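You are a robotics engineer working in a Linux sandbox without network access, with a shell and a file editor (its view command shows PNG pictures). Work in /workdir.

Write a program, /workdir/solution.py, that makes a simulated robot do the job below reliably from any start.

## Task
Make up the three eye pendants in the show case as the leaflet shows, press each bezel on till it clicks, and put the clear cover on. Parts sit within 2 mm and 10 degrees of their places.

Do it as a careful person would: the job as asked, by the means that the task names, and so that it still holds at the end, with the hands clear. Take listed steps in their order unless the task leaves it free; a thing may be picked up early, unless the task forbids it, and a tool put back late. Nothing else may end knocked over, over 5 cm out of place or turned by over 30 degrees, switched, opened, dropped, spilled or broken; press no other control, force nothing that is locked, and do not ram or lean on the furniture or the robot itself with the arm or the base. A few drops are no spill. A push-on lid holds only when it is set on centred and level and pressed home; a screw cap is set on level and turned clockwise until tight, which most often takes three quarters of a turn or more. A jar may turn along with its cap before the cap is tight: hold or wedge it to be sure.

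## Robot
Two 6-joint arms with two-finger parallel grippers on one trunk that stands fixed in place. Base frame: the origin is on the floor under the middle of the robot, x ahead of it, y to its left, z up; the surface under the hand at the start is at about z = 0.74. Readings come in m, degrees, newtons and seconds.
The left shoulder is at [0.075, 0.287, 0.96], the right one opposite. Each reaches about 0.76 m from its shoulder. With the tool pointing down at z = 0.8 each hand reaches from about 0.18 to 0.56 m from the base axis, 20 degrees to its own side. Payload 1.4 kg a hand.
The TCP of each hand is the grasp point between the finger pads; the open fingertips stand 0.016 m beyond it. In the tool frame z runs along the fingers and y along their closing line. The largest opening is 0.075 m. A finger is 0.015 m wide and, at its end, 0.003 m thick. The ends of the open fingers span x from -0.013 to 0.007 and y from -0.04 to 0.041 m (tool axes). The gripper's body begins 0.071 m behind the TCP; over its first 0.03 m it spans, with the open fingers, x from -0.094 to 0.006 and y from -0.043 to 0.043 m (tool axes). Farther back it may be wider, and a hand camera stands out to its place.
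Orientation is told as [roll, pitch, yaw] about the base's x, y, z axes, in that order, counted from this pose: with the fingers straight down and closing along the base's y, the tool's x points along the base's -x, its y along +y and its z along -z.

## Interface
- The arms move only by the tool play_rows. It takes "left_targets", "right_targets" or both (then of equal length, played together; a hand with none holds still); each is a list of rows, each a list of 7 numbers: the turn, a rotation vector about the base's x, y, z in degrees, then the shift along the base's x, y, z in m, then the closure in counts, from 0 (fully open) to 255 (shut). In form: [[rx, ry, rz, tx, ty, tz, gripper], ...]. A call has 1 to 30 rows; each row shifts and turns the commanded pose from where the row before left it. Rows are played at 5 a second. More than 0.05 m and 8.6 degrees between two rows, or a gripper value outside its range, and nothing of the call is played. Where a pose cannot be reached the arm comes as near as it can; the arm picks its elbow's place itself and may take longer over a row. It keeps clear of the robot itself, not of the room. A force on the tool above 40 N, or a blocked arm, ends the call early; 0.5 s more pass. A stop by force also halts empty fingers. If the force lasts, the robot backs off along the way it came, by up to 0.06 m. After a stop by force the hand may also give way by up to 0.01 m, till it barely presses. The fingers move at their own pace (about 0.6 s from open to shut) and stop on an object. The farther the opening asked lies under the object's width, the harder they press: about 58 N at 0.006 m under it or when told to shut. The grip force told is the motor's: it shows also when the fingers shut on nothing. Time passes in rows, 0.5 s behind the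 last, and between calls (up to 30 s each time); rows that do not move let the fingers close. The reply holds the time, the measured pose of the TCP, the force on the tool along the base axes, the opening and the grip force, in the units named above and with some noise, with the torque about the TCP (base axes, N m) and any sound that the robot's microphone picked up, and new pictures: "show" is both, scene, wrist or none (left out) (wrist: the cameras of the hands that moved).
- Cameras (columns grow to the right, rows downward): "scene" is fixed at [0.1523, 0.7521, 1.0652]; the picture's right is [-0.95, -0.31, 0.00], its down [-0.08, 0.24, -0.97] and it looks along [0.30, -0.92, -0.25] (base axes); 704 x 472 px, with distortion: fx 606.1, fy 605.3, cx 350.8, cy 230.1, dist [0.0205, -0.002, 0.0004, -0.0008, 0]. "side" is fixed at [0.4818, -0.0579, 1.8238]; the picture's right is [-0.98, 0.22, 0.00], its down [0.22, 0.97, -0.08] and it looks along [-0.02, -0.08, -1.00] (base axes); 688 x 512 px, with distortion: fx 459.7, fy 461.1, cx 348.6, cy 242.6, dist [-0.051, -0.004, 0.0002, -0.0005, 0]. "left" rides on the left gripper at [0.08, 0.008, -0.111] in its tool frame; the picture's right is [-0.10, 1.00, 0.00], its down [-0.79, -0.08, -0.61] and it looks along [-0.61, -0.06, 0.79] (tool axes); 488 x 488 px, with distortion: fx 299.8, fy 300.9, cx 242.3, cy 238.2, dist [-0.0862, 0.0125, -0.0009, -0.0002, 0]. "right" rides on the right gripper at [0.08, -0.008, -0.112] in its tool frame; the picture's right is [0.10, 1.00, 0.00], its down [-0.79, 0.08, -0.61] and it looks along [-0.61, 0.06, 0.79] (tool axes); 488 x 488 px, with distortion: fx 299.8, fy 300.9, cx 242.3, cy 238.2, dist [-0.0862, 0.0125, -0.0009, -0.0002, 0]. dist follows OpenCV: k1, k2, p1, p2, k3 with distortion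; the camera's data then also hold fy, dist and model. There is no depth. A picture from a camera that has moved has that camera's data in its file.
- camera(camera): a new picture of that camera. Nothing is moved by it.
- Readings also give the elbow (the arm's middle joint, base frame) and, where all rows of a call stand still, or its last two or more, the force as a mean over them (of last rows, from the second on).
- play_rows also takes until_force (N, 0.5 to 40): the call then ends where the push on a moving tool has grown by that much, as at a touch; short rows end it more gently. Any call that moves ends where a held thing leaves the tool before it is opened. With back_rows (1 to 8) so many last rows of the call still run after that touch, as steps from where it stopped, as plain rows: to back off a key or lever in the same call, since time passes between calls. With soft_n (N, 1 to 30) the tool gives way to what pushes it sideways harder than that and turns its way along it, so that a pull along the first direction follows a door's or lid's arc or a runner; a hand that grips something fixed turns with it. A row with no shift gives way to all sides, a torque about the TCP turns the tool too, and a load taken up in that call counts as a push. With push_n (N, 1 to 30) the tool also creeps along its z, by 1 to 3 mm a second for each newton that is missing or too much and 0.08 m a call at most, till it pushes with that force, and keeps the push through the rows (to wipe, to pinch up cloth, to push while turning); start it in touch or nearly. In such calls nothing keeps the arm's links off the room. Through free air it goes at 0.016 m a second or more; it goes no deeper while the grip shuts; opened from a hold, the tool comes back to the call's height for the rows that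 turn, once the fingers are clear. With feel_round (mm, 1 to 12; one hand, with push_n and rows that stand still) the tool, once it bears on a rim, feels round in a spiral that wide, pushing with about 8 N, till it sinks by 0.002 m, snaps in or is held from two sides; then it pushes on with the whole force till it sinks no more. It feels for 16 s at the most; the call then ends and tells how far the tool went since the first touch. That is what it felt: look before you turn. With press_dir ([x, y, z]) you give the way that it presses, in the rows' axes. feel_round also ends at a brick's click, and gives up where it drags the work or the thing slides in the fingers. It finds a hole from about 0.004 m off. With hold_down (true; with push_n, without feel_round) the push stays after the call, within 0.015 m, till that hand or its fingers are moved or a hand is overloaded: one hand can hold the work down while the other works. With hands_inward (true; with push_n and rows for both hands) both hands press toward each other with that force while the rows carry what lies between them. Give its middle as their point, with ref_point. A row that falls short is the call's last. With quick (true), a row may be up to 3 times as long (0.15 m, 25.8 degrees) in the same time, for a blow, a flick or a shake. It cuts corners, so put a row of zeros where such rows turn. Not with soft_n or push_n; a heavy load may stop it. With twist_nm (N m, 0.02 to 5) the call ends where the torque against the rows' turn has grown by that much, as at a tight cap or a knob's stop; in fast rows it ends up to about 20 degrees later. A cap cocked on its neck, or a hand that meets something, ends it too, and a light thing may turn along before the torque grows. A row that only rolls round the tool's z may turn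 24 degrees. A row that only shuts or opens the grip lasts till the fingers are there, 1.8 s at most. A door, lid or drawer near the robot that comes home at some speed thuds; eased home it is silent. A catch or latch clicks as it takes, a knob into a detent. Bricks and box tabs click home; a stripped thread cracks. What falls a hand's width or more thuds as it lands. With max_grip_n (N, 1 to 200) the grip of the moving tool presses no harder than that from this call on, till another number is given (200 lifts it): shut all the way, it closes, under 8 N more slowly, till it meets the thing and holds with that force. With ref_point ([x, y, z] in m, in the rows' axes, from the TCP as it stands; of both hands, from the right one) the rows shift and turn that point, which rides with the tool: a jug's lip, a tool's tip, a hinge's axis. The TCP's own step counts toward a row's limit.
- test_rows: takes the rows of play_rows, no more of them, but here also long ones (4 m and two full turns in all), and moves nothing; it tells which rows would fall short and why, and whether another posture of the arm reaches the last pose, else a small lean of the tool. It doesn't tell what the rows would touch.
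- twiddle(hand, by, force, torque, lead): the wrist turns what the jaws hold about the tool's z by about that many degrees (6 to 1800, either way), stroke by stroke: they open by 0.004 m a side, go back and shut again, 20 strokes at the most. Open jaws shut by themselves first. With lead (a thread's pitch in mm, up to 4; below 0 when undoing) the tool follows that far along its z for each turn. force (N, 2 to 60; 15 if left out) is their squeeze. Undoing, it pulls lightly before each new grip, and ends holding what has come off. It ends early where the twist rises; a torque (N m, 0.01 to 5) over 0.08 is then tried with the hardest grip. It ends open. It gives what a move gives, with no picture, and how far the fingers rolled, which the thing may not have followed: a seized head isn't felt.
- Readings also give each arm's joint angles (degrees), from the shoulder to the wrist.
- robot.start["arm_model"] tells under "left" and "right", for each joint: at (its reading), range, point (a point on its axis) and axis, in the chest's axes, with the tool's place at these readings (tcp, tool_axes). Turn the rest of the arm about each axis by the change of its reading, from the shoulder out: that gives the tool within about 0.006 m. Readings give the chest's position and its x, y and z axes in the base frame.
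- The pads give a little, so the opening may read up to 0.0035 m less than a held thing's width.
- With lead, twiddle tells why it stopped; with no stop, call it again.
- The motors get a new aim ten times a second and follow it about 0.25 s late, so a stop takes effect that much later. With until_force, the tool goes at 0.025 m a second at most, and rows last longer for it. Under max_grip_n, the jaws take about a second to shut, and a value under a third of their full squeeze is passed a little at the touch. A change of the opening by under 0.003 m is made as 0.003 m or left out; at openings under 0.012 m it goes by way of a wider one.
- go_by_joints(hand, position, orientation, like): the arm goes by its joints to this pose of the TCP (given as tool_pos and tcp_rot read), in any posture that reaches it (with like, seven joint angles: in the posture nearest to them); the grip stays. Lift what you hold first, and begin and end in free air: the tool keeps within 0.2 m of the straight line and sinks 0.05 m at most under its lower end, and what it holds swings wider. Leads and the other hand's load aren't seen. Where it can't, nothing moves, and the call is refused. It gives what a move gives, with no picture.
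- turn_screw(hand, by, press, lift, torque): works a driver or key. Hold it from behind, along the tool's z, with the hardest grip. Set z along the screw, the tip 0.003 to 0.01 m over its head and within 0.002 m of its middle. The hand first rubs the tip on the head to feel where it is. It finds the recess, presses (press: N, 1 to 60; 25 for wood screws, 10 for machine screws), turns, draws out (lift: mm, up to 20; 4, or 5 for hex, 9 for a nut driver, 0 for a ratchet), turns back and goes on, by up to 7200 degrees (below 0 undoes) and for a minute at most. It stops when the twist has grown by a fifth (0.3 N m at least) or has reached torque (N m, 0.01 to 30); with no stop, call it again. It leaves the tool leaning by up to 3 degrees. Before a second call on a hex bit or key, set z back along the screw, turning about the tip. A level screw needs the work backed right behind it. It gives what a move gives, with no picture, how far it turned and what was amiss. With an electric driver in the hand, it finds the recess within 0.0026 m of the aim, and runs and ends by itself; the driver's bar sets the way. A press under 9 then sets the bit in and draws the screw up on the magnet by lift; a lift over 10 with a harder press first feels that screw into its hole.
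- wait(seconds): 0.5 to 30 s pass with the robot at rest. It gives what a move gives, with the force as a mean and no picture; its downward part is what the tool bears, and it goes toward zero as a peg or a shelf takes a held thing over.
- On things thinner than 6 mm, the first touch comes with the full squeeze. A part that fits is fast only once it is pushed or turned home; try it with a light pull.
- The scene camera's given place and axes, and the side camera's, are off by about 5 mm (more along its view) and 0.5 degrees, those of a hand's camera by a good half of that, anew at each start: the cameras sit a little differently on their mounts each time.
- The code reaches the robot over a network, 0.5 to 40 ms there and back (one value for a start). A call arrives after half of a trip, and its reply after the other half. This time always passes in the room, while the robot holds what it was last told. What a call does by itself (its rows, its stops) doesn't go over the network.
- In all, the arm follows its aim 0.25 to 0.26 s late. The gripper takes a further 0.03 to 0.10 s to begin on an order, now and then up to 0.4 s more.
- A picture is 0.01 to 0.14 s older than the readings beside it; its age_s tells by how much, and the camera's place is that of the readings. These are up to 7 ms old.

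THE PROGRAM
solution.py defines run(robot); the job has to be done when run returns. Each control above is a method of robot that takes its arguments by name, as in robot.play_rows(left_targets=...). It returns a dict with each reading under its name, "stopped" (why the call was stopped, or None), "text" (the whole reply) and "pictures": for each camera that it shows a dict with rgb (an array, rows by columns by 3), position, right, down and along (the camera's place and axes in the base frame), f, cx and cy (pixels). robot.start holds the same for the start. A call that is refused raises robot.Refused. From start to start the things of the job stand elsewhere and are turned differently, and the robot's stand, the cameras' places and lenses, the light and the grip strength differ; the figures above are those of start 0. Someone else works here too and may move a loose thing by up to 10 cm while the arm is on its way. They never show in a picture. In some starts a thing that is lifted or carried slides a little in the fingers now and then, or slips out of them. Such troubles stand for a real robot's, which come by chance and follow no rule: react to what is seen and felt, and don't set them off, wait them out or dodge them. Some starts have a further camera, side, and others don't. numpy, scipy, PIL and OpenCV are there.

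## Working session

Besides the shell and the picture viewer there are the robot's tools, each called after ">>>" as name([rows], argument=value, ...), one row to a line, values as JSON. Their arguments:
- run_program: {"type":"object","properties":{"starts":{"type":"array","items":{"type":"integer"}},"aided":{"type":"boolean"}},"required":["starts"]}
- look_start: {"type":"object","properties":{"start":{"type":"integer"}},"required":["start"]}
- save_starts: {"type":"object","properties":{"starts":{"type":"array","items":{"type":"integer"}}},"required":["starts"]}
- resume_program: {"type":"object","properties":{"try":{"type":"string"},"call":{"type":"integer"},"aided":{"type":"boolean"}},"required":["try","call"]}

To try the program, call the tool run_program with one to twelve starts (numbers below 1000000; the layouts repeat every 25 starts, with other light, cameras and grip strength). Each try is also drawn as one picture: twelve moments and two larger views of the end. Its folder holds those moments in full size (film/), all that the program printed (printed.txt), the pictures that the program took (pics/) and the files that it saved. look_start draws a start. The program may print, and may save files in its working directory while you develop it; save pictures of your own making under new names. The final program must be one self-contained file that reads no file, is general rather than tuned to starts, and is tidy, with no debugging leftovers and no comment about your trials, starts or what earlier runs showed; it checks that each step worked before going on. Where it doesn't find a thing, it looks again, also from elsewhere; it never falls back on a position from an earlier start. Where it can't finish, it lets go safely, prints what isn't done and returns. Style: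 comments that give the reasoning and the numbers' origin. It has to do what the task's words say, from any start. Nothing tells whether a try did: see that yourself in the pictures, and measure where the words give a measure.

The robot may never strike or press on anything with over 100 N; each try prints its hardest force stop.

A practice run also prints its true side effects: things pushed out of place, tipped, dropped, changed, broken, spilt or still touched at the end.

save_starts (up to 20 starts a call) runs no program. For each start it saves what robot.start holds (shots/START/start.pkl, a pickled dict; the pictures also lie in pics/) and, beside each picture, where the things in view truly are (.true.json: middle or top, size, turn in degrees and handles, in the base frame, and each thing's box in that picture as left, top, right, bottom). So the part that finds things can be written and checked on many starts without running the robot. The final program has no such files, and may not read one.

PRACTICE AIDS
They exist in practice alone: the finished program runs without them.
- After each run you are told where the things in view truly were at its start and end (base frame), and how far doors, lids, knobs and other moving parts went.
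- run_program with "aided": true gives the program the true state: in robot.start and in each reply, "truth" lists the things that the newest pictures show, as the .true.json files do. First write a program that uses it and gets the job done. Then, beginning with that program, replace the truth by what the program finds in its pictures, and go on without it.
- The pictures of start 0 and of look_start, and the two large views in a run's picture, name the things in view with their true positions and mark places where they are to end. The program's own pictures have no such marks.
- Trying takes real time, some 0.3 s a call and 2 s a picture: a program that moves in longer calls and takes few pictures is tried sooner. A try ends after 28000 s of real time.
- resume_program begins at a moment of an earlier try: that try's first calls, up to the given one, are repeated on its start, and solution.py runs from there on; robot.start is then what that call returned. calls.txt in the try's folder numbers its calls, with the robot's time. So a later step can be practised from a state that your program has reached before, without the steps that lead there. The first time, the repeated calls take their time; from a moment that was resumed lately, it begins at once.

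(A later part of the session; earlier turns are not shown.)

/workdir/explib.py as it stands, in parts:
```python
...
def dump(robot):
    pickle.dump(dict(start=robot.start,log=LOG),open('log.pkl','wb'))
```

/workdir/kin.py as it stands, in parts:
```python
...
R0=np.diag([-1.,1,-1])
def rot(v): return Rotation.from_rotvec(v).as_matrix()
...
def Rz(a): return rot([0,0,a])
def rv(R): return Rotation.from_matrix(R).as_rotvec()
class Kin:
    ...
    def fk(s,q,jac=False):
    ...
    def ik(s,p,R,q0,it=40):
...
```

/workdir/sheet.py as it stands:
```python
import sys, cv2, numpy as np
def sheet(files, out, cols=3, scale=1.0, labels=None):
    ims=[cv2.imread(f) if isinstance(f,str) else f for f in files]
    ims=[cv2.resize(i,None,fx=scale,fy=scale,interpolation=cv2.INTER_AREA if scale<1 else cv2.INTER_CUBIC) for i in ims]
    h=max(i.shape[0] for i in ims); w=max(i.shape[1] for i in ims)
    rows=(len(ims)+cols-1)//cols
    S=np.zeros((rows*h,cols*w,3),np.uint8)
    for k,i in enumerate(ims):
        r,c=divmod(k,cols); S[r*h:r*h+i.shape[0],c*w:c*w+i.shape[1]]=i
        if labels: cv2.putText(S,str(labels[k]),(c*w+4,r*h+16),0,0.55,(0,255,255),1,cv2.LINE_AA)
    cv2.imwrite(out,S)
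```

View /workdir/tmp/a.png

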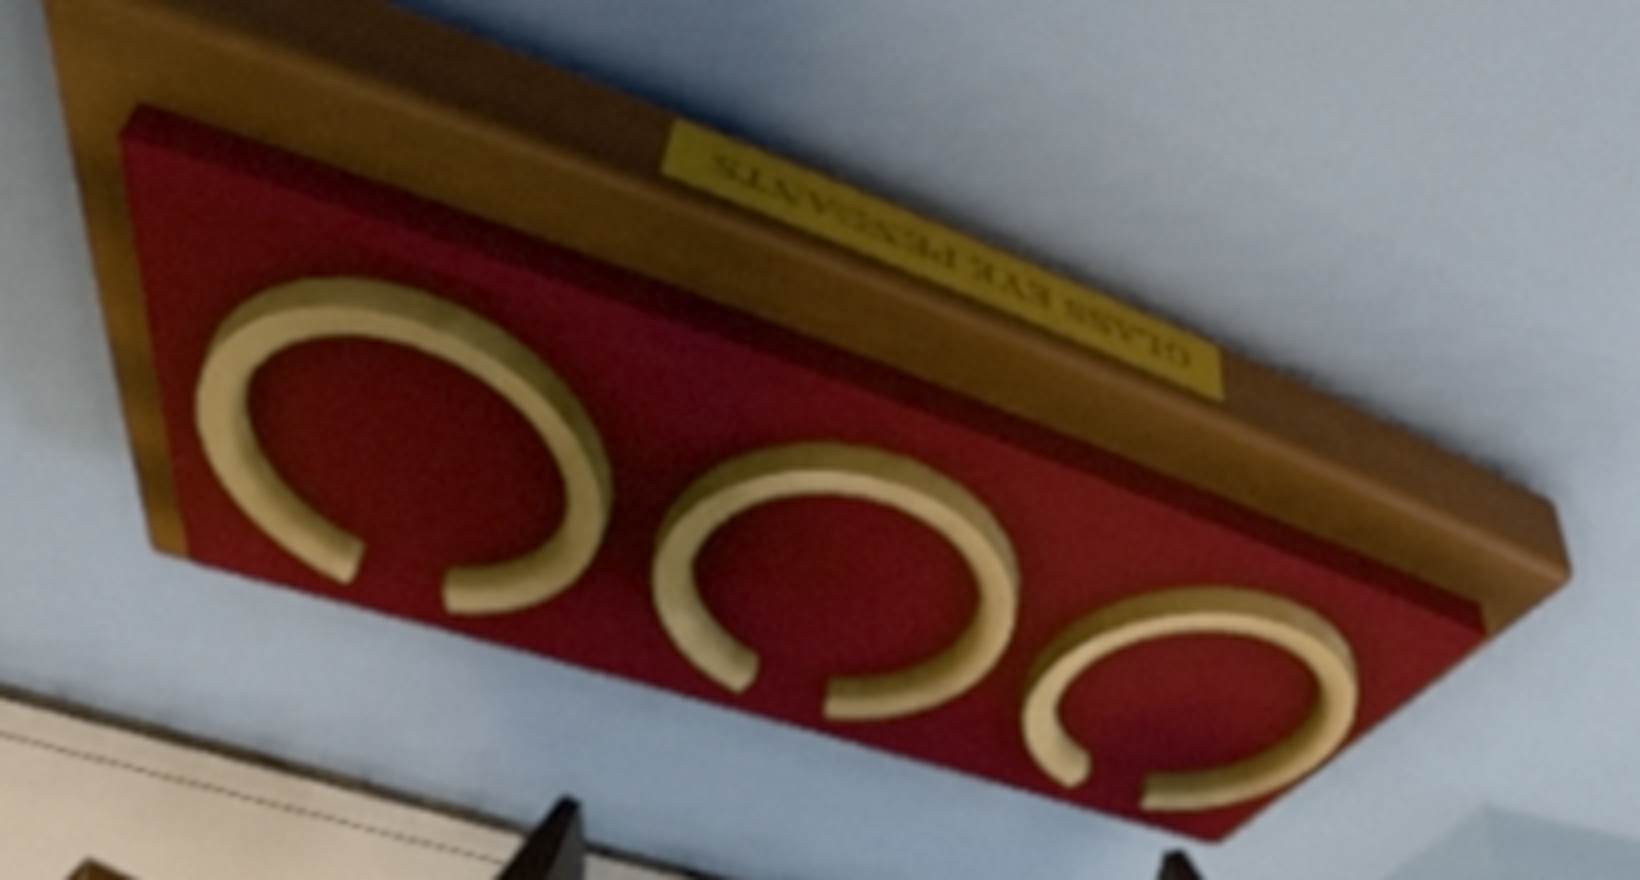

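```bash
cd /workdir
cat > vis.py <<'E'
import numpy as np, cv2
from kin import *
class Cam:
    def __init__(s,pic):
        s.img=pic['rgb'].astype(np.float32); s.h,s.w=s.img.shape[:2]
        s.p=np.array(pic['position'],float)
        s.R=Rotation.from_matrix(np.array([pic['right'],pic['down'],pic['along']]).T).as_matrix()
        s.f=np.array([pic['f'],pic.get('fy',pic['f'])]); s.c=np.array([pic['cx'],pic['cy']]); s.d=np.array(pic.get('dist',np.zeros(5)),float)
    def px(s,Xc):
        z=np.maximum(Xc[...,2],1e-3); x=np.clip(Xc[...,0]/z,-1.4,1.4); y=np.clip(Xc[...,1]/z,-1.4,1.4); k1,k2,p1,p2,k3=s.d
        r=x*x+y*y; g=1+r*(k1+r*(k2+r*k3))
        return np.stack([x*g+2*p1*x*y+p2*(r+2*x*x),y*g+p1*(r+2*y*y)+2*p2*x*y],-1)*s.f+s.c
    def proj(s,X): return s.px((np.asarray(X)-s.p)@s.R)
    def ray(s,uv):
        K=np.array([[s.f[0],0,s.c[0]],[0,s.f[1],s.c[1]],[0,0,1]])
        xy=cv2.undistortPoints(np.asarray(uv,float).reshape(-1,1,2),K,s.d).reshape(-1,2)
        return np.c_[xy,np.ones(len(xy))]
    def plane(s,uv,z):
        d=s.ray(uv)@s.R.T; return s.p+d*((z-s.p[2])/d[:,2])[:,None]
    def sample(s,uv,img=None):
        img=s.img if img is None else img
        return cv2.remap(img,uv[...,0].astype(np.float32),uv[...,1].astype(np.float32),cv2.INTER_CUBIC,borderMode=cv2.BORDER_REPLICATE)
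def circle_env(circles,phi,eye,sign,centre=(0,0)):
    """envelope of coaxial circles (r,z) seen from eye; sign +1 outer, -1 inner"""
    c=np.array(circles); u=np.stack([np.cos(phi),np.sin(phi),0*phi],-1); T=np.stack([-u[:,1],u[:,0],0*phi],-1)
    X=u[:,None]*c[None,:,0,None]+np.array([0,0,1.])*c[None,:,1,None]+[centre[0],centre[1],0]
    d=X-eye
    ang=np.arctan2((d*u[:,None]).sum(-1),-d[...,2])
    k=np.argmax(sign*ang,1)
    return X[np.arange(len(phi)),k],T
def box_edges(a,b,z0,z1,eye,n=(24,10),cy=0):
    Xs=[];Ts=[];low=[]
    for nx,ny,half,along,m in((0,-1,b,a,n[0]),(1,0,a,b,n[1]),(0,1,b,a,n[0]),(-1,0,a,b,n[1])):
        t=np.array([-ny,nx,0.]); front=eye[0]*nx+(eye[1]-cy)*ny>half
        s=np.linspace(-1,1,m)*(along-0.004)
        Xs.append(np.array([nx*half,ny*half+cy,z0 if front else z1])+s[:,None]*t); Ts.append(np.tile(t,(m,1))); low.append(np.full(m,front))
    return np.vstack(Xs),np.vstack(Ts),np.concatenate(low)
def hits_box(X,eye,lo,hi):
    d=eye-X; d=np.where(np.abs(d)<1e-9,1e-9,d); t0=(lo-X)/d; t1=(hi-X)/d
    return np.maximum(np.minimum(t0,t1).max(1),0)<np.maximum(t0,t1).min(1)
def normals(cam,Xc,Tc):
    uv=cam.px(Xc); t=cam.px(Xc+1e-4*Tc)-uv; t/=np.linalg.norm(t,axis=1)[:,None]+1e-12
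    return uv,np.c_[-t[:,1],t[:,0]]
def search(cam,uv,n,W,rng,bad=None,pull=0.5):
    s=np.arange(-rng-1.5,rng+1.51,0.5); P=uv[:,None]+s[None,:,None]*n[:,None]
    t=np.c_[n[:,1],-n[:,0]][:,None]
    I=(cam.sample(P)+cam.sample(P+t)+cam.sample(P-t))/3
    v=(I*W[:,None]).sum(-1); g=v[:,4:]-v[:,:-4]; s=s[2:-2]
    k=np.argmax(g[:,1:-1]*np.exp(-pull*(s[1:-1]/rng)**2),1)+1; i=np.arange(len(k))
    for _ in range(2):
        k=np.clip(k+(g[i,k+1]>g[i,k]).astype(int)-(g[i,k-1]>g[i,k]),1,len(s)-2)
    a,b,c=g[i,k-1],g[i,k],g[i,k+1]
    off=s[k]+0.5*np.clip(0.5*(a-c)/np.minimum(a-2*b+c,-1e-6),-1,1)
    hit=uv+off[:,None]*n
    ok=(b>=a)&(b>=c)&(hit>3).all(1)&(hit[:,0]<cam.w-4)&(hit[:,1]<cam.h-4)
    if bad is not None:
        ij=np.clip(np.round(hit).astype(int),0,[cam.w-1,cam.h-1]); ok&=~bad[ij[:,1],ij[:,0]]
    return hit,b*ok
E
cat > casefit.py <<'E'
import pickle,glob,json,sys
from vis import *
np.set_printoptions(precision=2,suppress=True,linewidth=170)
G=dict(a=.096,b=.043,zb=.018,pa=.087,pb=.033,zp=.025,S=.054,Ro=.0235,Rt=.0215,Ri=.02,zm=.027,zt=.030,cy=0.,py=0.,by=0.)
def case_edges(G,eye):
    phi=np.radians(np.linspace(90+28,450-28,40)); X=[];T=[];W=[];K=[]
    prof=[(G['Ro'],G['zp']),(G['Ro'],G['zt']),(G['Rt'],G['zt']),(G['Ri'],G['zm']),(G['Ri'],G['zp'])]
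    for i in(-1,0,1):
        for sg in(1,-1):
            x,t=circle_env(prof,phi,eye,sg,(i*G['S'],G['cy'])); X.append(x);T.append(t);W.append(np.tile([0,-sg,0],(len(x),1)));K.append(np.full(len(x),0 if sg>0 else 1))
    x,t,low=box_edges(G['pa'],G['pb'],G['zb'],G['zp'],eye,cy=G['py']); X.append(x);T.append(t);W.append(np.tile([0,1,0],(len(x),1)));K.append(2+low)
    x,t,low=box_edges(G['a'],G['b'],0,G['zb'],eye,cy=G['by']); X.append(x);T.append(t);W.append(np.tile([0,0,1],(len(x),1)))
    hid=hits_box(x,eye,np.array([-G['pa']-.002,-G['pb']-.002,0]),np.array([G['pa']+.002,G['pb']+.002,G['zp']]))
    K.append(np.where(hid,-1,4+low))
    return np.vstack(X),np.vstack(T),np.vstack(W).astype(float),np.concatenate(K)
def gmask(cam):
    m=((cam.img.max(2)<75)&(cam.img.max(2)-cam.img.min(2)<22)).astype(np.uint8); m[:170]=0
    m=cv2.morphologyEx(m,cv2.MORPH_OPEN,np.ones((3,3))); m[360:]=1
    return cv2.dilate(m,np.ones((9,9)))>0
def fit(cam,R,t,G,ranges=(14,10,7,5,3,2,2),bad=None):
    for rng in ranges:
        X,T,W,K=case_edges(G,-R.T@t); Xc=X@R.T+t; uv,n=normals(cam,Xc,T@R.T)
        hit,st=search(cam,uv,n,W,rng,bad); ok=(st>np.where(K<2,20,8))&(K>=0)
        for it in range(5):
            Xc=X@R.T+t; r=((hit-cam.px(Xc))*n).sum(1); c=t
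            J=np.array([((cam.px(Xc+1e-5*np.cross(e,Xc-c))-cam.px(Xc))*n).sum(1)/1e-5 for e in np.eye(3)]+[((cam.px(Xc+1e-6*e)-cam.px(Xc))*n).sum(1)/1e-6 for e in np.eye(3)]).T
            w=ok/(1+(r/(0.2*rng))**2)*np.where(K==5,.2,1)
            d=np.linalg.solve(J.T@(J*w[:,None])+np.diag([100]*3+[1e3]*3),J.T@(w*r)); R=rot(d[:3])@R; t=t+d[3:]
    return R,t,dict(hit=hit,n=n,ok=ok,r=r,K=K,uv=uv)
def load(d):
    L=pickle.load(open(d+'/log.pkl','rb')); c=[t for t in L['start']['truth'] if t['name']=='show case'][0]
    return L,Rz(np.radians(c['yaw'])),np.array([*c['centre'][:2],.74])
def draw(cam,o,sc=2):
    im=cv2.resize(cam.img[...,::-1].astype(np.uint8),None,fx=sc,fy=sc,interpolation=cv2.INTER_CUBIC)
    for p,k,r in zip(o['uv'],o['ok'],o['r']): cv2.circle(im,tuple(np.round(((p+.5)*sc-.5)*8).astype(int)),8,(0,255,0) if k and abs(r)<.7 else (255,0,255),-1,cv2.LINE_AA,3)
    return im
if __name__=='__main__':
    from sheet import sheet
    L,Rw,tw=load('runs/005_start5'); ims=[]
    for e in L['log']:
        if e['tag']!='case':continue
        cam=Cam(e['r']['pictures'][e['h']]); R=cam.R.T@Rw; t=cam.R.T@(tw-cam.p)
        R1,t1,o=fit(cam,R,t,G,bad=gmask(cam))
        if len(ims)<3: ims.append(draw(cam,o,1.5)[:480])
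        if len(ims)==3 and 0: break
        Rc=Rw@R1.T; pc=tw-Rc@t1
        tcp=np.array(e['r'][e['h']+'_tool_pos']); tt=pc+Rc@cam.R.T@(tcp-cam.p)
        print(e['h'],o['ok'].sum(),(np.abs(o['r'][o['ok']])<.7).mean().round(2),'rot',np.degrees(rv(Rc@cam.R.T)),'tcp',(tt-tcp)*1e3)
    sheet(ims,'tmp/a.png',3)
E
python3 casefit.py | awk 'NR%3==0'
```

```text
left 241 0.51 rot [-0.11  0.6   0.73] tcp [ 2.24  5.46 -5.11]
left 215 0.52 rot [-8.56  2.51 -0.97] tcp [  2.15  12.19 -11.56]
left 227 0.55 rot [0.25 0.26 0.63] tcp [ 2.81  5.35 -5.41]
left 287 0.64 rot [-3.38  0.63  0.58] tcp [ 0.95  2.68 -7.26]
left 252 0.77 rot [-1.6   1.97 -0.62] tcp [ 6.11  5.13 -6.18]
left 167 0.38 rot [-3.69  3.36  0.72] tcp [0.42 9.57 0.09]
left 211 0.54 rot [-0.77  0.59  0.65] tcp [-0.02  7.04 -4.55]
right 65 0.66 rot [ 5.04 -0.16 -1.97] tcp [ 9.67 -6.49 -8.36]
right 87 0.56 rot [ 1.51 -3.86  1.87] tcp [ 2.87  3.28 -8.22]
right 100 0.5 rot [-0.19  2.62  6.35] tcp [ 0.14 -3.41 -3.91]
right 40 0.48 rot [ 9.94 -6.24 -3.14] tcp [  4.3  -11.41  -2.27]
right 209 0.54 rot [ 5.13 -1.28 -3.56] tcp [-8.27  0.43 -6.86]
right 73 0.53 rot [-6.29  4.79  4.97] tcp [5.75 2.35 6.96]
right 183 0.72 rot [ 4.76 -1.81 -3.72] tcp [-1.52  2.15 -8.69]
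```

View /workdir/tmp/a.png

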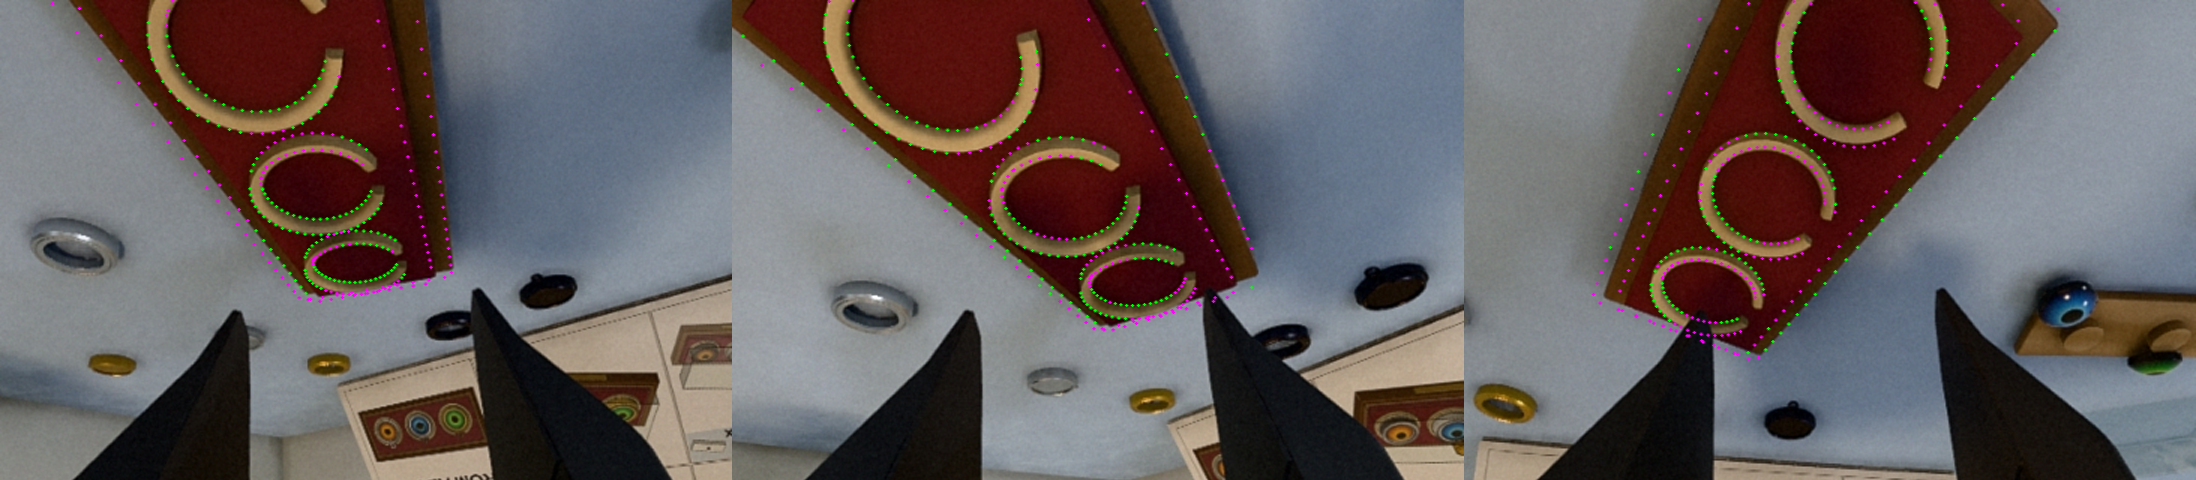

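```bash
cd /workdir; cat > casebundle.py <<'E'
from casefit import *
import casefit
from sheet import sheet
G.update(cy=-.003,pb=.034,pa=.087,Ro=.0235,Ri=.0195)
mode=sys.argv[1]
_ce=casefit.case_edges
def ce(G,eye):
    X,T,W,K=_ce(G,eye)
    if mode=='chroma':
        W[K==0]=[1,-1.15,0];W[K==1]=[-1,1.15,0];W[(K==2)|(K==3)]=[-.5,1.3,0]
    return X,T,W,K
casefit.case_edges=ce
def coarse(cam,Rw,tw,bad):
    # shift search on a rectified map
    res=.001; xs=np.arange(-130,131)*res; ys=np.arange(-80,81)*res
    X=np.stack([*np.meshgrid(xs,ys),np.full((len(ys),len(xs)),.028)],-1)
    uv=cam.proj(X@Rw.T+tw); I=cam.sample(uv); red=np.clip(((I[...,0]-I[...,1])/(I[...,0]+I[...,1]+10)-.3)/.2,0,1)
    ij=np.clip(np.round(uv).astype(int),0,487); ok=(uv>0).all(-1)&(uv<487).all(-1)&~bad[ij[...,1],ij[...,0]]
    F=((red-.35)*ok).astype(np.float32); best=(-1,)
    for a in np.radians([-8,-4,0,4,8]):
      for sc in(.93,1,1.07):
        x,y=np.meshgrid(np.arange(-100,101)*res/sc,np.arange(-50,51)*res/sc); x,y=np.cos(a)*x+np.sin(a)*y,-np.sin(a)*x+np.cos(a)*y
        r=np.hypot(np.abs(np.abs(x)-.027)-.027,y-G['cy']); t=np.where((abs(x)<G['pa'])&(abs(y)<G['pb'])&(np.abs(r-.0215)>.0025),1.,-1.).astype(np.float32)
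        M=cv2.matchTemplate(F,t,cv2.TM_CCORR); _,v,_,l=cv2.minMaxLoc(M)
        if v>best[0] or len(best)==1: best=(v,a,sc,l)
    v,a,sc,l=best; Rn=Rw@Rz(a); c=tw+Rw@[(l[0]-30)*res,(l[1]-30)*res,.028]; c=cam.p+(c-cam.p)/sc
    return cam.R.T@Rn,cam.R.T@(c-[0,0,.028]-cam.p)
D=[]
for s in(5,9,10,21):
    L,Rw,tw=load(f'runs/005_start{s}')
    for e in L['log']:
        if e['tag']!='case':continue
        cam=Cam(e['r']['pictures'][e['h']]); bad=gmask(cam); R,t=coarse(cam,Rw,tw,bad)
        D.append(dict(s=s,e=e,cam=cam,bad=bad,R=R,t=t,Rw=Rw,tw=tw))
keys=['b','zb','pa','pb','zp','S','Ro','Rt','Ri','zm','cy','py','by']
for rnd,rg in enumerate([(8,6,4),(6,4,3),(4,3),(3,2),(2,),(2,),(2,)]):
    H=np.eye(len(keys))*1e5;g=np.zeros(len(keys));rs=[]
    for d in D:
        cam=d['cam']; R,t,o=fit(cam,d['R'],d['t'],G,rg,d['bad']); d.update(R=R,t=t,o=o)
        eye=-R.T@t; X=ce(G,eye)[0]; Xc=X@R.T+t; n=o['n']; u0=cam.px(Xc); r=((o['hit']-u0)*n).sum(1)
        J=np.array([((cam.px(Xc+1e-5*np.cross(e,Xc-t))-u0)*n).sum(1)/1e-5 for e in np.eye(3)]+[((cam.px(Xc+1e-6*e)-u0)*n).sum(1)/1e-6 for e in np.eye(3)]).T
        JG=np.clip(np.array([((cam.px(ce({**G,k:G[k]+1e-6},eye)[0]@R.T+t)-u0)*n).sum(1)/1e-6 for k in keys]).T,-6000,6000)
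        w=o['ok']/(1+(r/(.25*rg[-1]))**2)*np.where(o['K']==5,.2,1)
        A=J.T@(J*w[:,None])+1e-3*np.eye(6);B=J.T@(JG*w[:,None]);Ai=np.linalg.inv(A)
        H+=JG.T@(JG*w[:,None])-B.T@Ai@B; g+=JG.T@(w*r)-B.T@Ai@J.T@(w*r); rs.append(np.c_[r,o['K']][o['ok']])
    dd=np.linalg.solve(H,g)
    for k,v in zip(keys,dd):G[k]+=v
    rs=np.vstack(rs)
    if rnd in(0,6): print({k:round(float(v)*1e3,2) for k,v in G.items()},[round(float(np.median(np.abs(rs[rs[:,1]==k,0]))),2) for k in range(6)])
sheet([draw(d['cam'],d['o'],1.5)[:480] for d in D[::30]],'tmp/a.png',3)
out=[]
for d in D:
    e=d['e'];o=d['o'];out.append(dict(s=d['s'],h=e['h'],r={k:v for k,v in e['r'].items() if k not in('pictures','truth')},cp=e['cp'],cR=e['cR'],camp=d['cam'].p,camR=d['cam'].R,R=d['R'],t=d['t'],Rw=d['Rw'],tw=d['tw'],good=int((o['ok']&(np.abs(o['r'])<.7)).sum())))
pickle.dump(out,open(f'tmp/poses_{mode}.pkl','wb'))
E
time python3 casebundle.py luma; python3 casebundle.py chroma
```

```text
{'a': 96.0, 'b': 42.31, 'zb': 17.4, 'pa': 86.67, 'pb': 32.46, 'zp': 25.8, 'S': 54.47, 'Ro': 23.5, 'Rt': 20.58, 'Ri': 19.41, 'zm': 28.1, 'zt': 30.0, 'cy': -2.97, 'py': 0.0, 'by': -0.03} [0.61, 0.61, 2.12, 2.65, 0.53, 1.81]
{'a': 96.0, 'b': 41.61, 'zb': 17.5, 'pa': 86.23, 'pb': 31.7, 'zp': 26.05, 'S': 54.63, 'Ro': 23.71, 'Rt': 20.15, 'Ri': 19.49, 'zm': 29.36, 'zt': 30.0, 'cy': -2.95, 'py': -0.04, 'by': -0.01} [0.18, 0.16, 0.6, 0.34, 0.13, 1.09]
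{'a': 96.0, 'b': 42.43, 'zb': 17.57, 'pa': 86.81, 'pb': 32.63, 'zp': 25.91, 'S': 54.82, 'Ro': 23.98, 'Rt': 20.28, 'Ri': 19.37, 'zm': 28.66, 'zt': 30.0, 'cy': -2.97, 'py': -0.03, 'by': -0.05} [0.6, 0.61, 1.59, 1.61, 0.52, 1.65]
{'a': 96.0, 'b': 42.82, 'zb': 17.29, 'pa': 86.91, 'pb': 32.73, 'zp': 25.68, 'S': 56.31, 'Ro': 24.53, 'Rt': 20.82, 'Ri': 19.88, 'zm': 29.16, 'zt': 30.0, 'cy': -3.04, 'py': -0.01, 'by': 0.0} [0.2, 0.2, 0.39, 0.25, 0.12, 0.99]
real	0m29.019s
user	0m28.413s
sys	0m0.779s
```

View /workdir/tmp/a.png

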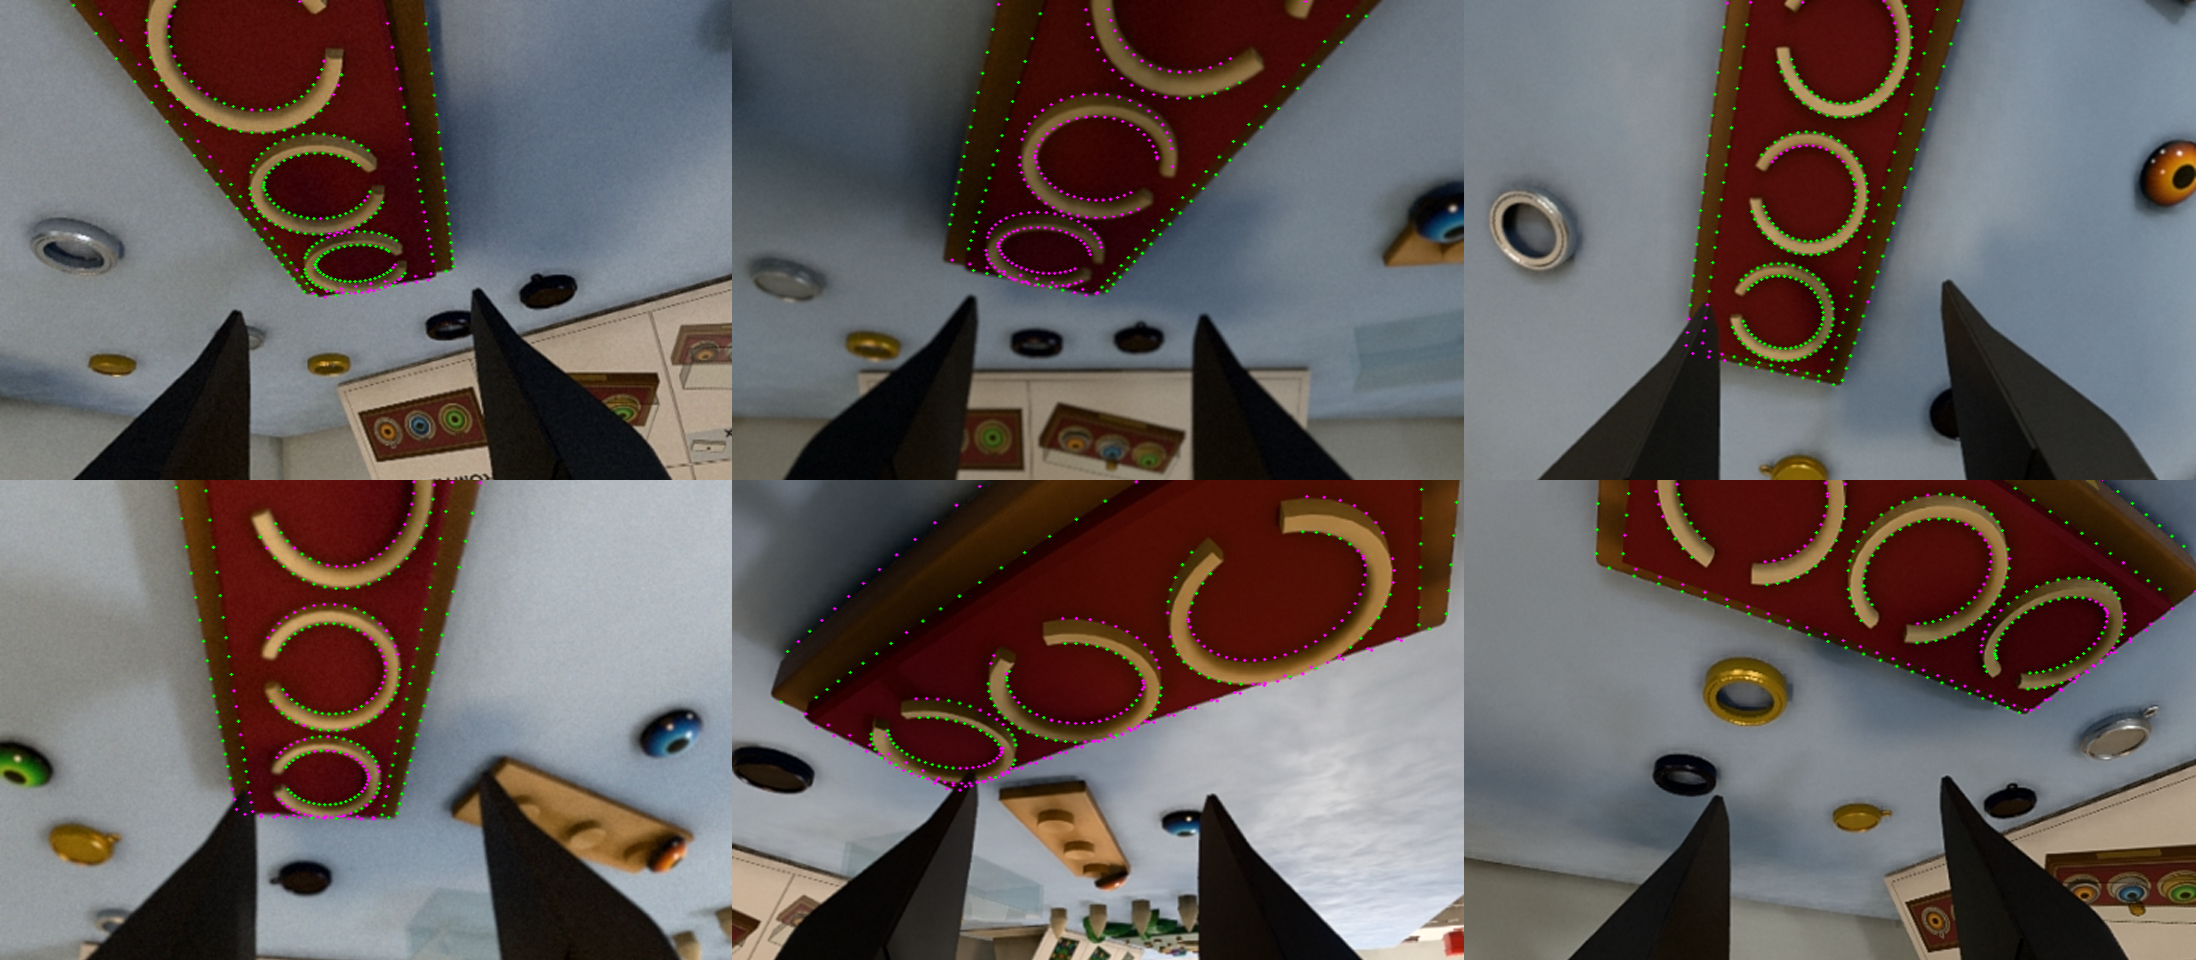

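```bash
cd /workdir; sed -i 's/G.update(cy=-.003,pb=.034,pa=.087,Ro=.0235,Ri=.0195)/G.update(cy=-.003,pb=.033,pa=.088,Ro=.025,Ri=.0203,Rt=.0215,S=.058,zp=.0255,zb=.0175,zm=.029)/; s/\[(8,6,4),(6,4,3),(4,3),(3,2),(2,),(2,),(2,)\]/[(8,6,4),(6,4,3),(6,4,3),(4,3),(4,3),(3,2),(3,2),(3,2),(3,2),(2,),(2,),(2,),(2,),(2,)]/; s/rnd in(0,6)/rnd in(0,4,8,11,13)/; s/np.abs(np.abs(x)-.027)-.027/np.abs(np.abs(x)-.0285)-.0285/; s/r-.0215/r-.0225/' casebundle.py
sed -i "s/cam=Cam(e\['r'\]\['pictures'\]\[e\['h'\]\]); bad=gmask(cam);/cam=Cam(e['r']['pictures'][e['h']]); cam.img*=150\/np.percentile(cam.img[:300,:,2],75); bad=gmask(cam);/" casebundle.py
sed -i 's/ok=(st>np.where(K<2,20,8))/ok=(st>np.where(K<2,12,6))/; s/cam.img\[...,::-1\].astype/np.clip(cam.img[...,::-1],0,255).astype/' casefit.py
python3 casebundle.py chroma &  python3 casebundle.py luma > tmp/l.txt; wait; cat tmp/l.txt
cat > an1.py <<'E'
import pickle,sys
from vis import *
np.set_printoptions(precision=2,suppress=True,linewidth=170)
D=pickle.load(open('tmp/poses_chroma.pkl','rb'))
for d in D[:44:2]:
    Rc=d['Rw']@d['R'].T; pc=d['tw']-Rc@d['t']; h=d['h']
    tcp=np.array(d['r'][h+'_tool_pos']); tt=pc+Rc@d['camR'].T@(tcp-d['camp'])
    Rt=Rotation.from_euler('xyz',d['r'][h+'_tcp_rot'],degrees=True).as_matrix()@R0
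    w=np.degrees(rv(Rc@d['camR'].T))
    print(h[0],d['good'],'rot',w,'tool',Rt.T@w,'tcp',(tt-tcp)*1e3,np.array(d['r'][h+'_joint angles'])[[0,1,3,4,5,6]].round())
E
python3 an1.py
```

```text
{'a': 96.0, 'b': 42.8, 'zb': 17.3, 'pa': 86.89, 'pb': 32.74, 'zp': 25.75, 'S': 56.66, 'Ro': 24.71, 'Rt': 20.72, 'Ri': 19.9, 'zm': 29.16, 'zt': 30.0, 'cy': -2.99, 'py': -0.03, 'by': 0.02} [0.35, 0.32, 0.48, 1.28, 0.3, 0.95]
{'a': 96.0, 'b': 42.81, 'zb': 17.29, 'pa': 86.75, 'pb': 32.69, 'zp': 25.89, 'S': 56.29, 'Ro': 24.63, 'Rt': 20.57, 'Ri': 19.78, 'zm': 29.2, 'zt': 30.0, 'cy': -2.99, 'py': -0.02, 'by': 0.01} [0.25, 0.25, 0.48, 0.28, 0.13, 1.18]
{'a': 96.0, 'b': 42.82, 'zb': 17.3, 'pa': 86.72, 'pb': 32.68, 'zp': 25.91, 'S': 56.29, 'Ro': 24.62, 'Rt': 20.57, 'Ri': 19.79, 'zm': 29.22, 'zt': 30.0, 'cy': -3.0, 'py': -0.02, 'by': 0.02} [0.24, 0.23, 0.47, 0.28, 0.11, 1.04]
{'a': 96.0, 'b': 42.82, 'zb': 17.3, 'pa': 86.71, 'pb': 32.68, 'zp': 25.91, 'S': 56.29, 'Ro': 24.62, 'Rt': 20.57, 'Ri': 19.79, 'zm': 29.22, 'zt': 30.0, 'cy': -3.0, 'py': -0.02, 'by': 0.02} [0.24, 0.23, 0.47, 0.27, 0.11, 1.04]
{'a': 96.0, 'b': 42.82, 'zb': 17.3, 'pa': 86.71, 'pb': 32.68, 'zp': 25.91, 'S': 56.29, 'Ro': 24.62, 'Rt': 20.57, 'Ri': 19.79, 'zm': 29.22, 'zt': 30.0, 'cy': -3.0, 'py': -0.02, 'by': 0.02} [0.24, 0.23, 0.47, 0.28, 0.11, 1.04]
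{'a': 96.0, 'b': 42.77, 'zb': 17.06, 'pa': 86.71, 'pb': 32.66, 'zp': 25.69, 'S': 56.57, 'Ro': 24.41, 'Rt': 21.04, 'Ri': 20.12, 'zm': 29.14, 'zt': 30.0, 'cy': -3.0, 'py': 0.0, 'by': -0.0} [0.36, 0.47, 0.54, 1.43, 0.31, 0.95]
{'a': 96.0, 'b': 42.81, 'zb': 17.1, 'pa': 86.67, 'pb': 32.67, 'zp': 25.82, 'S': 56.27, 'Ro': 24.36, 'Rt': 20.83, 'Ri': 20.08, 'zm': 29.29, 'zt': 30.0, 'cy': -3.01, 'py': 0.01, 'by': 0.0} [0.19, 0.18, 0.55, 0.4, 0.13, 1.18]
{'a': 96.0, 'b': 42.82, 'zb': 17.14, 'pa': 86.61, 'pb': 32.63, 'zp': 25.91, 'S': 56.24, 'Ro': 24.4, 'Rt': 20.75, 'Ri': 20.07, 'zm': 29.36, 'zt': 30.0, 'cy': -3.01, 'py': -0.01, 'by': 0.02} [0.18, 0.17, 0.56, 0.4, 0.12, 1.04]
{'a': 96.0, 'b': 42.83, 'zb': 17.14, 'pa': 86.6, 'pb': 32.63, 'zp': 25.92, 'S': 56.24, 'Ro': 24.41, 'Rt': 20.74, 'Ri': 20.07, 'zm': 29.37, 'zt': 30.0, 'cy': -3.01, 'py': -0.01, 'by': 0.02} [0.18, 0.17, 0.56, 0.4, 0.12, 1.06]
{'a': 96.0, 'b': 42.83, 'zb': 17.14, 'pa': 86.6, 'pb': 32.63, 'zp': 25.92, 'S': 56.24, 'Ro': 24.41, 'Rt': 20.74, 'Ri': 20.07, 'zm': 29.37, 'zt': 30.0, 'cy': -3.01, 'py': -0.01, 'by': 0.02} [0.18, 0.17, 0.56, 0.4, 0.12, 1.06]
l 249 rot [ 0.43 -0.32  0.35] tool [-0.64 -0.06  0.  ] tcp [-0.55  1.6   0.67] [ 31.  26. 112.   9.  90.   1.]
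l 261 rot [ 0.81 -0.73  0.27] tool [-0.59 -0.95 -0.11] tcp [-2.04  2.16 -0.43] [ 29.  41.  84.  45. 100.  46.]
l 292 rot [ 0.73 -0.21  0.57] tool [-0.78 -0.37 -0.4 ] tcp [-1.17  3.72 -1.08] [ 33.  44.  74.  53. 100.  44.]
l 220 rot [ 0.75 -0.43  0.66] tool [-0.99 -0.39 -0.23] tcp [-0.08  4.26 -0.94] [ 34.  37.  89.  30. 104.  28.]
l 252 rot [ 0.8  -0.34  0.36] tool [-0.85 -0.4  -0.  ] tcp [-1.49  3.05 -1.43] [ 33.  35.  98.  27. 105.  34.]
l 328 rot [ 0.76 -0.4   0.37] tool [-0.31  0.81 -0.33] tcp [-0.04 -0.55 -1.28] [ 35.  52.  64.  61.  80. -66.]
l 254 rot [ 1.45 -0.81  0.62] tool [-0.27  1.66 -0.58] tcp [ 0.34  0.29 -1.84] [ 32.  43.  82.  55.  63. -88.]
l 270 rot [ 0.58 -0.46  0.81] tool [-0.85  0.29 -0.63] tcp [ 1.16  3.13 -1.54] [ 31.  41.  86.  42.  82. -30.]
l 332 rot [ 0.75 -0.46  0.37] tool [-0.28  0.84 -0.35] tcp [-0.2  -0.79 -1.5 ] [ 37.  46.  75.  57.  84. -69.]
l 293 rot [ 0.79 -0.85  0.63] tool [-1.08  0.21 -0.73] tcp [ 2.95  1.54 -1.79] [ 37.  68.  34.  82.  92. -20.]
l 235 rot [ 0.75 -0.09  0.42] tool [-0.78 -0.33 -0.19] tcp [-1.97  2.45 -0.13] [ 29.  46.  73.  49. 102.  47.]
r 200 rot [ 2.98  0.11 -2.77] tool [-0.83 -1.02  3.85] tcp [-8.   -0.06 -0.69] [ 45.  50.  70.  29. 102.  20.]
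r 223 rot [ 0.68  0.46 -3.49] tool [ 0.87 -0.7   3.41] tcp [-6.26 -7.76 -1.4 ] [ 46.  71.  29.  69.  75. -57.]
r 214 rot [ 2.4  -1.67 -3.39] tool [-0.72  0.2   4.41] tcp [-1.25  4.88 -1.68] [ 45.  63.  46.  67. 121.  84.]
r 211 rot [ 0.19  0.27 -3.59] tool [ 1.15 -0.3   3.4 ] tcp [-2.23 -8.82 -0.99] [ 42.  66.  40.  74.  70. -90.]
r 199 rot [ 3.24 -0.68 -2.54] tool [-1.43 -0.72  3.85] tcp [-7.44  4.21 -0.76] [ 45.  51.  68.  36. 111.  41.]
r 172 rot [ 3.19 -0.17 -2.74] tool [-1.07 -1.05  3.93] tcp [-6.76  1.15  1.08] [ 46.  57.  57.  36. 105.  26.]
r 229 rot [ 2.83 -0.83 -2.92] tool [-0.78 -0.15  4.07] tcp [-4.8   4.02 -1.25] [ 48.  62.  51.  49. 120.  57.]
r 244 rot [ 1.93 -1.32 -3.39] tool [-1.36 -0.31  3.87] tcp [-4.1   5.99 -0.58] [ 40.  67.  30.  77. 104.  68.]
r 205 rot [-0.07  1.67 -2.84] tool [0.18 0.2  3.29] tcp [-8.68 -4.73 -1.4 ] [ 42.  55.  58.  42.  68. -40.]
r 264 rot [ 1.11 -0.09 -3.8 ] tool [ 1.29 -0.83  3.65] tcp [-3.2  -9.67 -0.86] [ 47.  61.  46.  70.  81. -76.]
r 158 rot [ 0.29  0.37 -3.43] tool [ 1.57 -0.38  3.06] tcp [-1.17 -8.02  1.1 ] [ 44.  70.  26.  81.  61. -85.]
```

```bash
cd /workdir
cat > an2.py <<'E'
import pickle,sys
from vis import *
from scipy.optimize import least_squares
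np.set_printoptions(precision=2,suppress=True,linewidth=190)
D=pickle.load(open('tmp/poses_chroma.pkl','rb'))
S=pickle.load(open('shots/0/start.pkl','rb'))
KK={h:Kin(S['arm_model'][h]) for h in('left','right')}
def grav(k,q):
    p,R,J,pt,ax=k.fk(q,True)
    # point masses: upper arm, forearm, wrist, hand
    C=[((pt[1]+pt[2])/2,1.3,1),((pt[2]+pt[3])/2,1.0,2),(pt[3]*.3+pt[4]*.7,.45,3),(p-.044*R[:,0]-.166*R[:,2],.4,4),(p-.04*R[:,0]-.10*R[:,2],.7,5)]
    return np.array([sum(np.cross(c-pt[j],[0,0,-9.81*m])@ax[j] for c,m,l in C if l>=j) for j in range(6)])
for d in D:
    k=KK[d['h']];h=d['h'];q=np.radians(d['r'][h+'_joint angles'])[k.J]
    d['tcp']=np.array(d['r'][h+'_tool_pos']); d['Rt']=Rotation.from_euler('xyz',d['r'][h+'_tcp_rot'],degrees=True).as_matrix()@R0
    d['q']=q; d['J']=k.fk(q,True)[2]; d['tau']=grav(k,q); d['dq']=k.ik(d['cp'],d['cR'],q)[0]-q; d['t']=d['t']*1.003
for i,d in enumerate(D):
    d['mv']=np.sign(d['q']-D[i-1]['q']) if i%22 else np.sign(d['dq'])
def fitm(Ds,feat,verbose=False):
    nf=len(feat(Ds[0])); 
    def res(x,full=False):
        out=[]
        for d in Ds:
            hi=int(d['h']=='right'); y=x[3+hi*(6+6*nf):][:6+6*nf]
            dq=(y[6:].reshape(nf,6)*feat(d)).sum(0); tw=d['J']@dq
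            Rc=rot(tw[3:])@d['camR']@rot(y[:3]); pc=d['tcp']+tw[:3]+rot(tw[3:])@(d['camp']-d['tcp']+d['camR']@y[3:6])
            Rw=Rz(x[2])@d['Rw']; t=d['tw']+[x[0],x[1],0]
            Rm=Rw@d['R'].T; pm=t-Rm@d['t']; a=d['camR'].T@(d['tcp']-d['camp'])+[0,0,.03]
            out.append(np.r_[np.degrees(rv(Rm@Rc.T))/.15,(pm+Rm@a-pc-Rc@a)/.0003])
        out=np.array(out)
        if full: return out
        pr=[x[:3]/[.0003,.0003,.005]]
        for hi in(0,1):
            y=x[3+hi*(6+6*nf):][:6+6*nf]; pr+=[y[:3]/.007,y[3:6]/.003,y[6:]/.05]
        return np.r_[out.ravel(),np.concatenate(pr)]
    x=least_squares(res,np.zeros(3+2*(6+6*nf)),loss='soft_l1',x_scale=.01).x
    r=res(x,True)*([.15]*3+[.3]*3)
    print('  n',len(Ds),'mad',1.48*np.median(np.abs(r),0),'rms',r.std(0))
    if verbose:
        for hi in(0,1):
            y=x[3+hi*(6+6*nf):][:6+6*nf]; print('   cam',np.degrees(y[:3]),y[3:6]*1e3,*np.degrees(y[6:].reshape(nf,6)))
    return r
if __name__=='__main__':
  for name,feat in (('off',lambda d:np.ones((1,6))),('off+grav',lambda d:np.array([np.ones(6),d['tau']])),('off+grav+mv',lambda d:np.array([np.ones(6),d['tau'],d['mv']])),('off+grav+mv+sg',lambda d:np.array([np.ones(6),d['tau'],d['mv']*[1,0,0,1,1,1],np.tanh(d['tau']/.05)*[0,0,0,1,1,1]]))):
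    print(name)
    for s in(5,9,10,21): fitm([d for d in D if d['s']==s and d['good']>170],feat,'mv' in name)
E
time python3 an2.py
```

```text
off
  n 43 mad [0.17 0.25 0.2  0.67 1.   0.83] rms [0.3  0.23 0.23 0.75 0.96 0.73]
  n 43 mad [0.23 0.2  0.3  1.02 0.87 0.67] rms [0.21 0.26 0.24 1.13 0.8  0.57]
  n 44 mad [0.23 0.2  0.23 0.88 1.09 0.63] rms [0.29 0.2  0.26 0.78 0.92 0.56]
  n 44 mad [0.17 0.14 0.24 0.8  0.74 0.49] rms [0.24 0.14 0.23 0.67 1.02 0.57]
off+grav
  n 43 mad [0.22 0.19 0.26 0.61 1.   0.69] rms [0.28 0.19 0.22 0.74 0.97 0.7 ]
  n 43 mad [0.18 0.18 0.3  0.98 0.84 0.69] rms [0.16 0.23 0.24 1.14 0.83 0.57]
  n 44 mad [0.25 0.16 0.2  0.91 1.1  0.54] rms [0.28 0.18 0.24 0.81 0.93 0.47]
  n 44 mad [0.15 0.15 0.3  0.72 0.81 0.45] rms [0.23 0.14 0.23 0.68 0.97 0.41]
off+grav+mv
  n 43 mad [0.18 0.17 0.15 0.25 0.23 0.35] rms [0.28 0.17 0.14 0.41 0.42 0.45]
   cam [-0.14  0.07 -0.02] [ 1.83 -1.06  1.65] [-0.22 -0.8   1.45 -0.15  0.85 -0.02] [-0.    0.04 -0.23  0.72  1.27 -0.03] [-0.14 -0.15 -0.19 -0.2  -0.1  -0.06]
   cam [-0.49  0.08  0.05] [ 2.6  -7.35 -1.22] [-0.07 -2.6   2.1  -1.25 -0.19  3.77] [-0.    0.11 -0.14  0.55  2.52  0.01] [-0.13 -0.08 -0.08 -0.03 -0.08 -0.07]
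  n 43 mad [0.11 0.18 0.1  0.44 0.26 0.37] rms [0.13 0.23 0.14 0.6  0.36 0.5 ]
   cam [-0.17  0.08  0.22] [-0.62  2.98  0.33] [-0.9   0.95 -0.33  1.74  0.86 -4.2 ] [-0.   -0.   -0.05  0.57 -0.73 -0.02] [-0.16 -0.07 -0.06 -0.13 -0.13 -0.09]
   cam [-0.32  0.2   0.46] [-1.7  -3.05 -3.96] [ 0.77 -1.45  2.01 -1.23  0.16  2.34] [-0.    0.08 -0.28  0.83  0.7  -0.01] [-0.13 -0.17 -0.22 -0.13 -0.13 -0.07]
  n 44 mad [0.18 0.12 0.19 0.28 0.37 0.41] rms [0.28 0.17 0.17 0.33 0.51 0.44]
   cam [-0.51  0.04  0.02] [-0.23 -0.81  0.12] [ 0.74 -0.55  0.63 -1.17  3.39  1.25] [0.   0.03 0.02 0.43 0.93 0.07] [-0.14 -0.05 -0.06 -0.1  -0.1  -0.08]
   cam [-0.48  0.19  0.06] [ 2.23 -6.04  4.07] [-1.08 -2.59  0.94 -0.45 -2.46  1.62] [ 0.    0.13  0.16  0.65  3.56 -0.03] [-0.13 -0.06 -0.09 -0.05 -0.1   0.03]
  n 44 mad [0.15 0.11 0.17 0.2  0.29 0.32] rms [0.22 0.13 0.16 0.41 0.51 0.34]
   cam [-0.08 -0.15 -0.06] [-1.24 -2.95 -6.39] [-0.26 -1.62  0.95 -1.87 -0.93  1.59] [-0.    0.1  -0.06  0.24  0.8   0.01] [-0.11 -0.04 -0.02 -0.03 -0.09 -0.06]
   cam [-0.11 -0.09  0.01] [ 0.67 -3.58 -6.73] [ 0.3  -1.21  0.72 -1.97  1.76  2.16] [-0.    0.08 -0.07  0.69  1.02  0.01] [-0.16 -0.05 -0.01 -0.01 -0.13 -0.07]
off+grav+mv+sg
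  n 43 mad [0.17 0.18 0.16 0.32 0.28 0.62] rms [0.29 0.18 0.14 0.46 0.45 0.68]
   cam [-0.12  0.05 -0.02] [ 1.92 -1.01  1.39] [-0.18 -0.56  0.87 -0.15  0.86 -0.05] [-0.    0.04 -0.17  0.49  1.08 -0.03] [-0.13 -0.    0.   -0.08 -0.1  -0.07] [-0.   -0.   -0.    0.14 -0.01 -0.67]
   cam [-0.5   0.09  0.07] [ 2.61 -7.99 -0.82] [-0.12 -2.53  1.6  -1.1  -0.15  3.78] [-0.    0.1  -0.06  0.41  2.98 -0.  ] [-0.13  0.    0.   -0.03 -0.09 -0.06] [ 0.    0.    0.    0.06 -0.05 -0.01]
  n 43 mad [0.11 0.16 0.11 0.32 0.27 0.69] rms [0.14 0.24 0.14 0.56 0.36 0.57]
   cam [-0.13  0.09  0.23] [-0.65  3.09  0.06] [-0.9   1.3  -0.51  1.69  0.84 -4.23] [ 0.   -0.03 -0.03  0.3  -0.67 -0.02] [-0.16 -0.   -0.   -0.06 -0.12 -0.08] [-0.    0.    0.    0.16 -0.02 -0.39]
   cam [-0.35  0.21  0.47] [-1.64 -3.47 -3.66] [ 0.73 -1.02  2.13 -1.84  0.17  2.31] [-0.    0.05 -0.35  0.87  0.72 -0.01] [-0.12 -0.    0.   -0.   -0.12 -0.07] [ 0.    0.   -0.    0.78  0.05 -0.2 ]
  n 44 mad [0.17 0.14 0.18 0.25 0.27 0.54] rms [0.28 0.16 0.17 0.33 0.47 0.48]
   cam [-0.47  0.02  0.05] [-0.18 -0.81 -0.06] [ 0.73 -0.5   0.62 -1.23  3.39  1.23] [-0.    0.02  0.01  0.21 -0.    0.07] [-0.14 -0.   -0.   -0.03 -0.05 -0.07] [-0.    0.   -0.    0.18  0.13  1.5 ]
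   cam [-0.59  0.17  0.04] [ 2.14 -7.06  4.97] [-1.08 -2.63  1.79 -1.29 -2.43  1.67] [-0.    0.13 -0.04  0.89  2.63 -0.02] [-0.12 -0.    0.   -0.03 -0.08  0.04] [-0.    0.    0.    1.05  0.25 -0.5 ]
  n 44 mad [0.14 0.11 0.17 0.19 0.28 0.43] rms [0.21 0.14 0.16 0.41 0.51 0.4 ]
   cam [-0.1  -0.15 -0.04] [-1.21 -3.03 -6.28] [-0.31 -1.51  0.72 -1.43 -0.93  1.61] [ 0.    0.09 -0.02  0.25  0.81  0.01] [-0.11  0.   -0.   -0.04 -0.08 -0.06] [ 0.   -0.    0.   -0.4   0.02  0.21]
   cam [-0.1  -0.04  0.  ] [ 0.64 -3.76 -6.68] [ 0.32 -0.85  1.3  -1.98  1.79  2.14] [-0.    0.05 -0.23  0.66  0.15  0.01] [-0.15  0.   -0.   -0.04 -0.11 -0.06] [ 0.   -0.   -0.    0.16  0.14  0.29]
real	0m58.150s
user	1m25.264s
sys	0m0.080s
```

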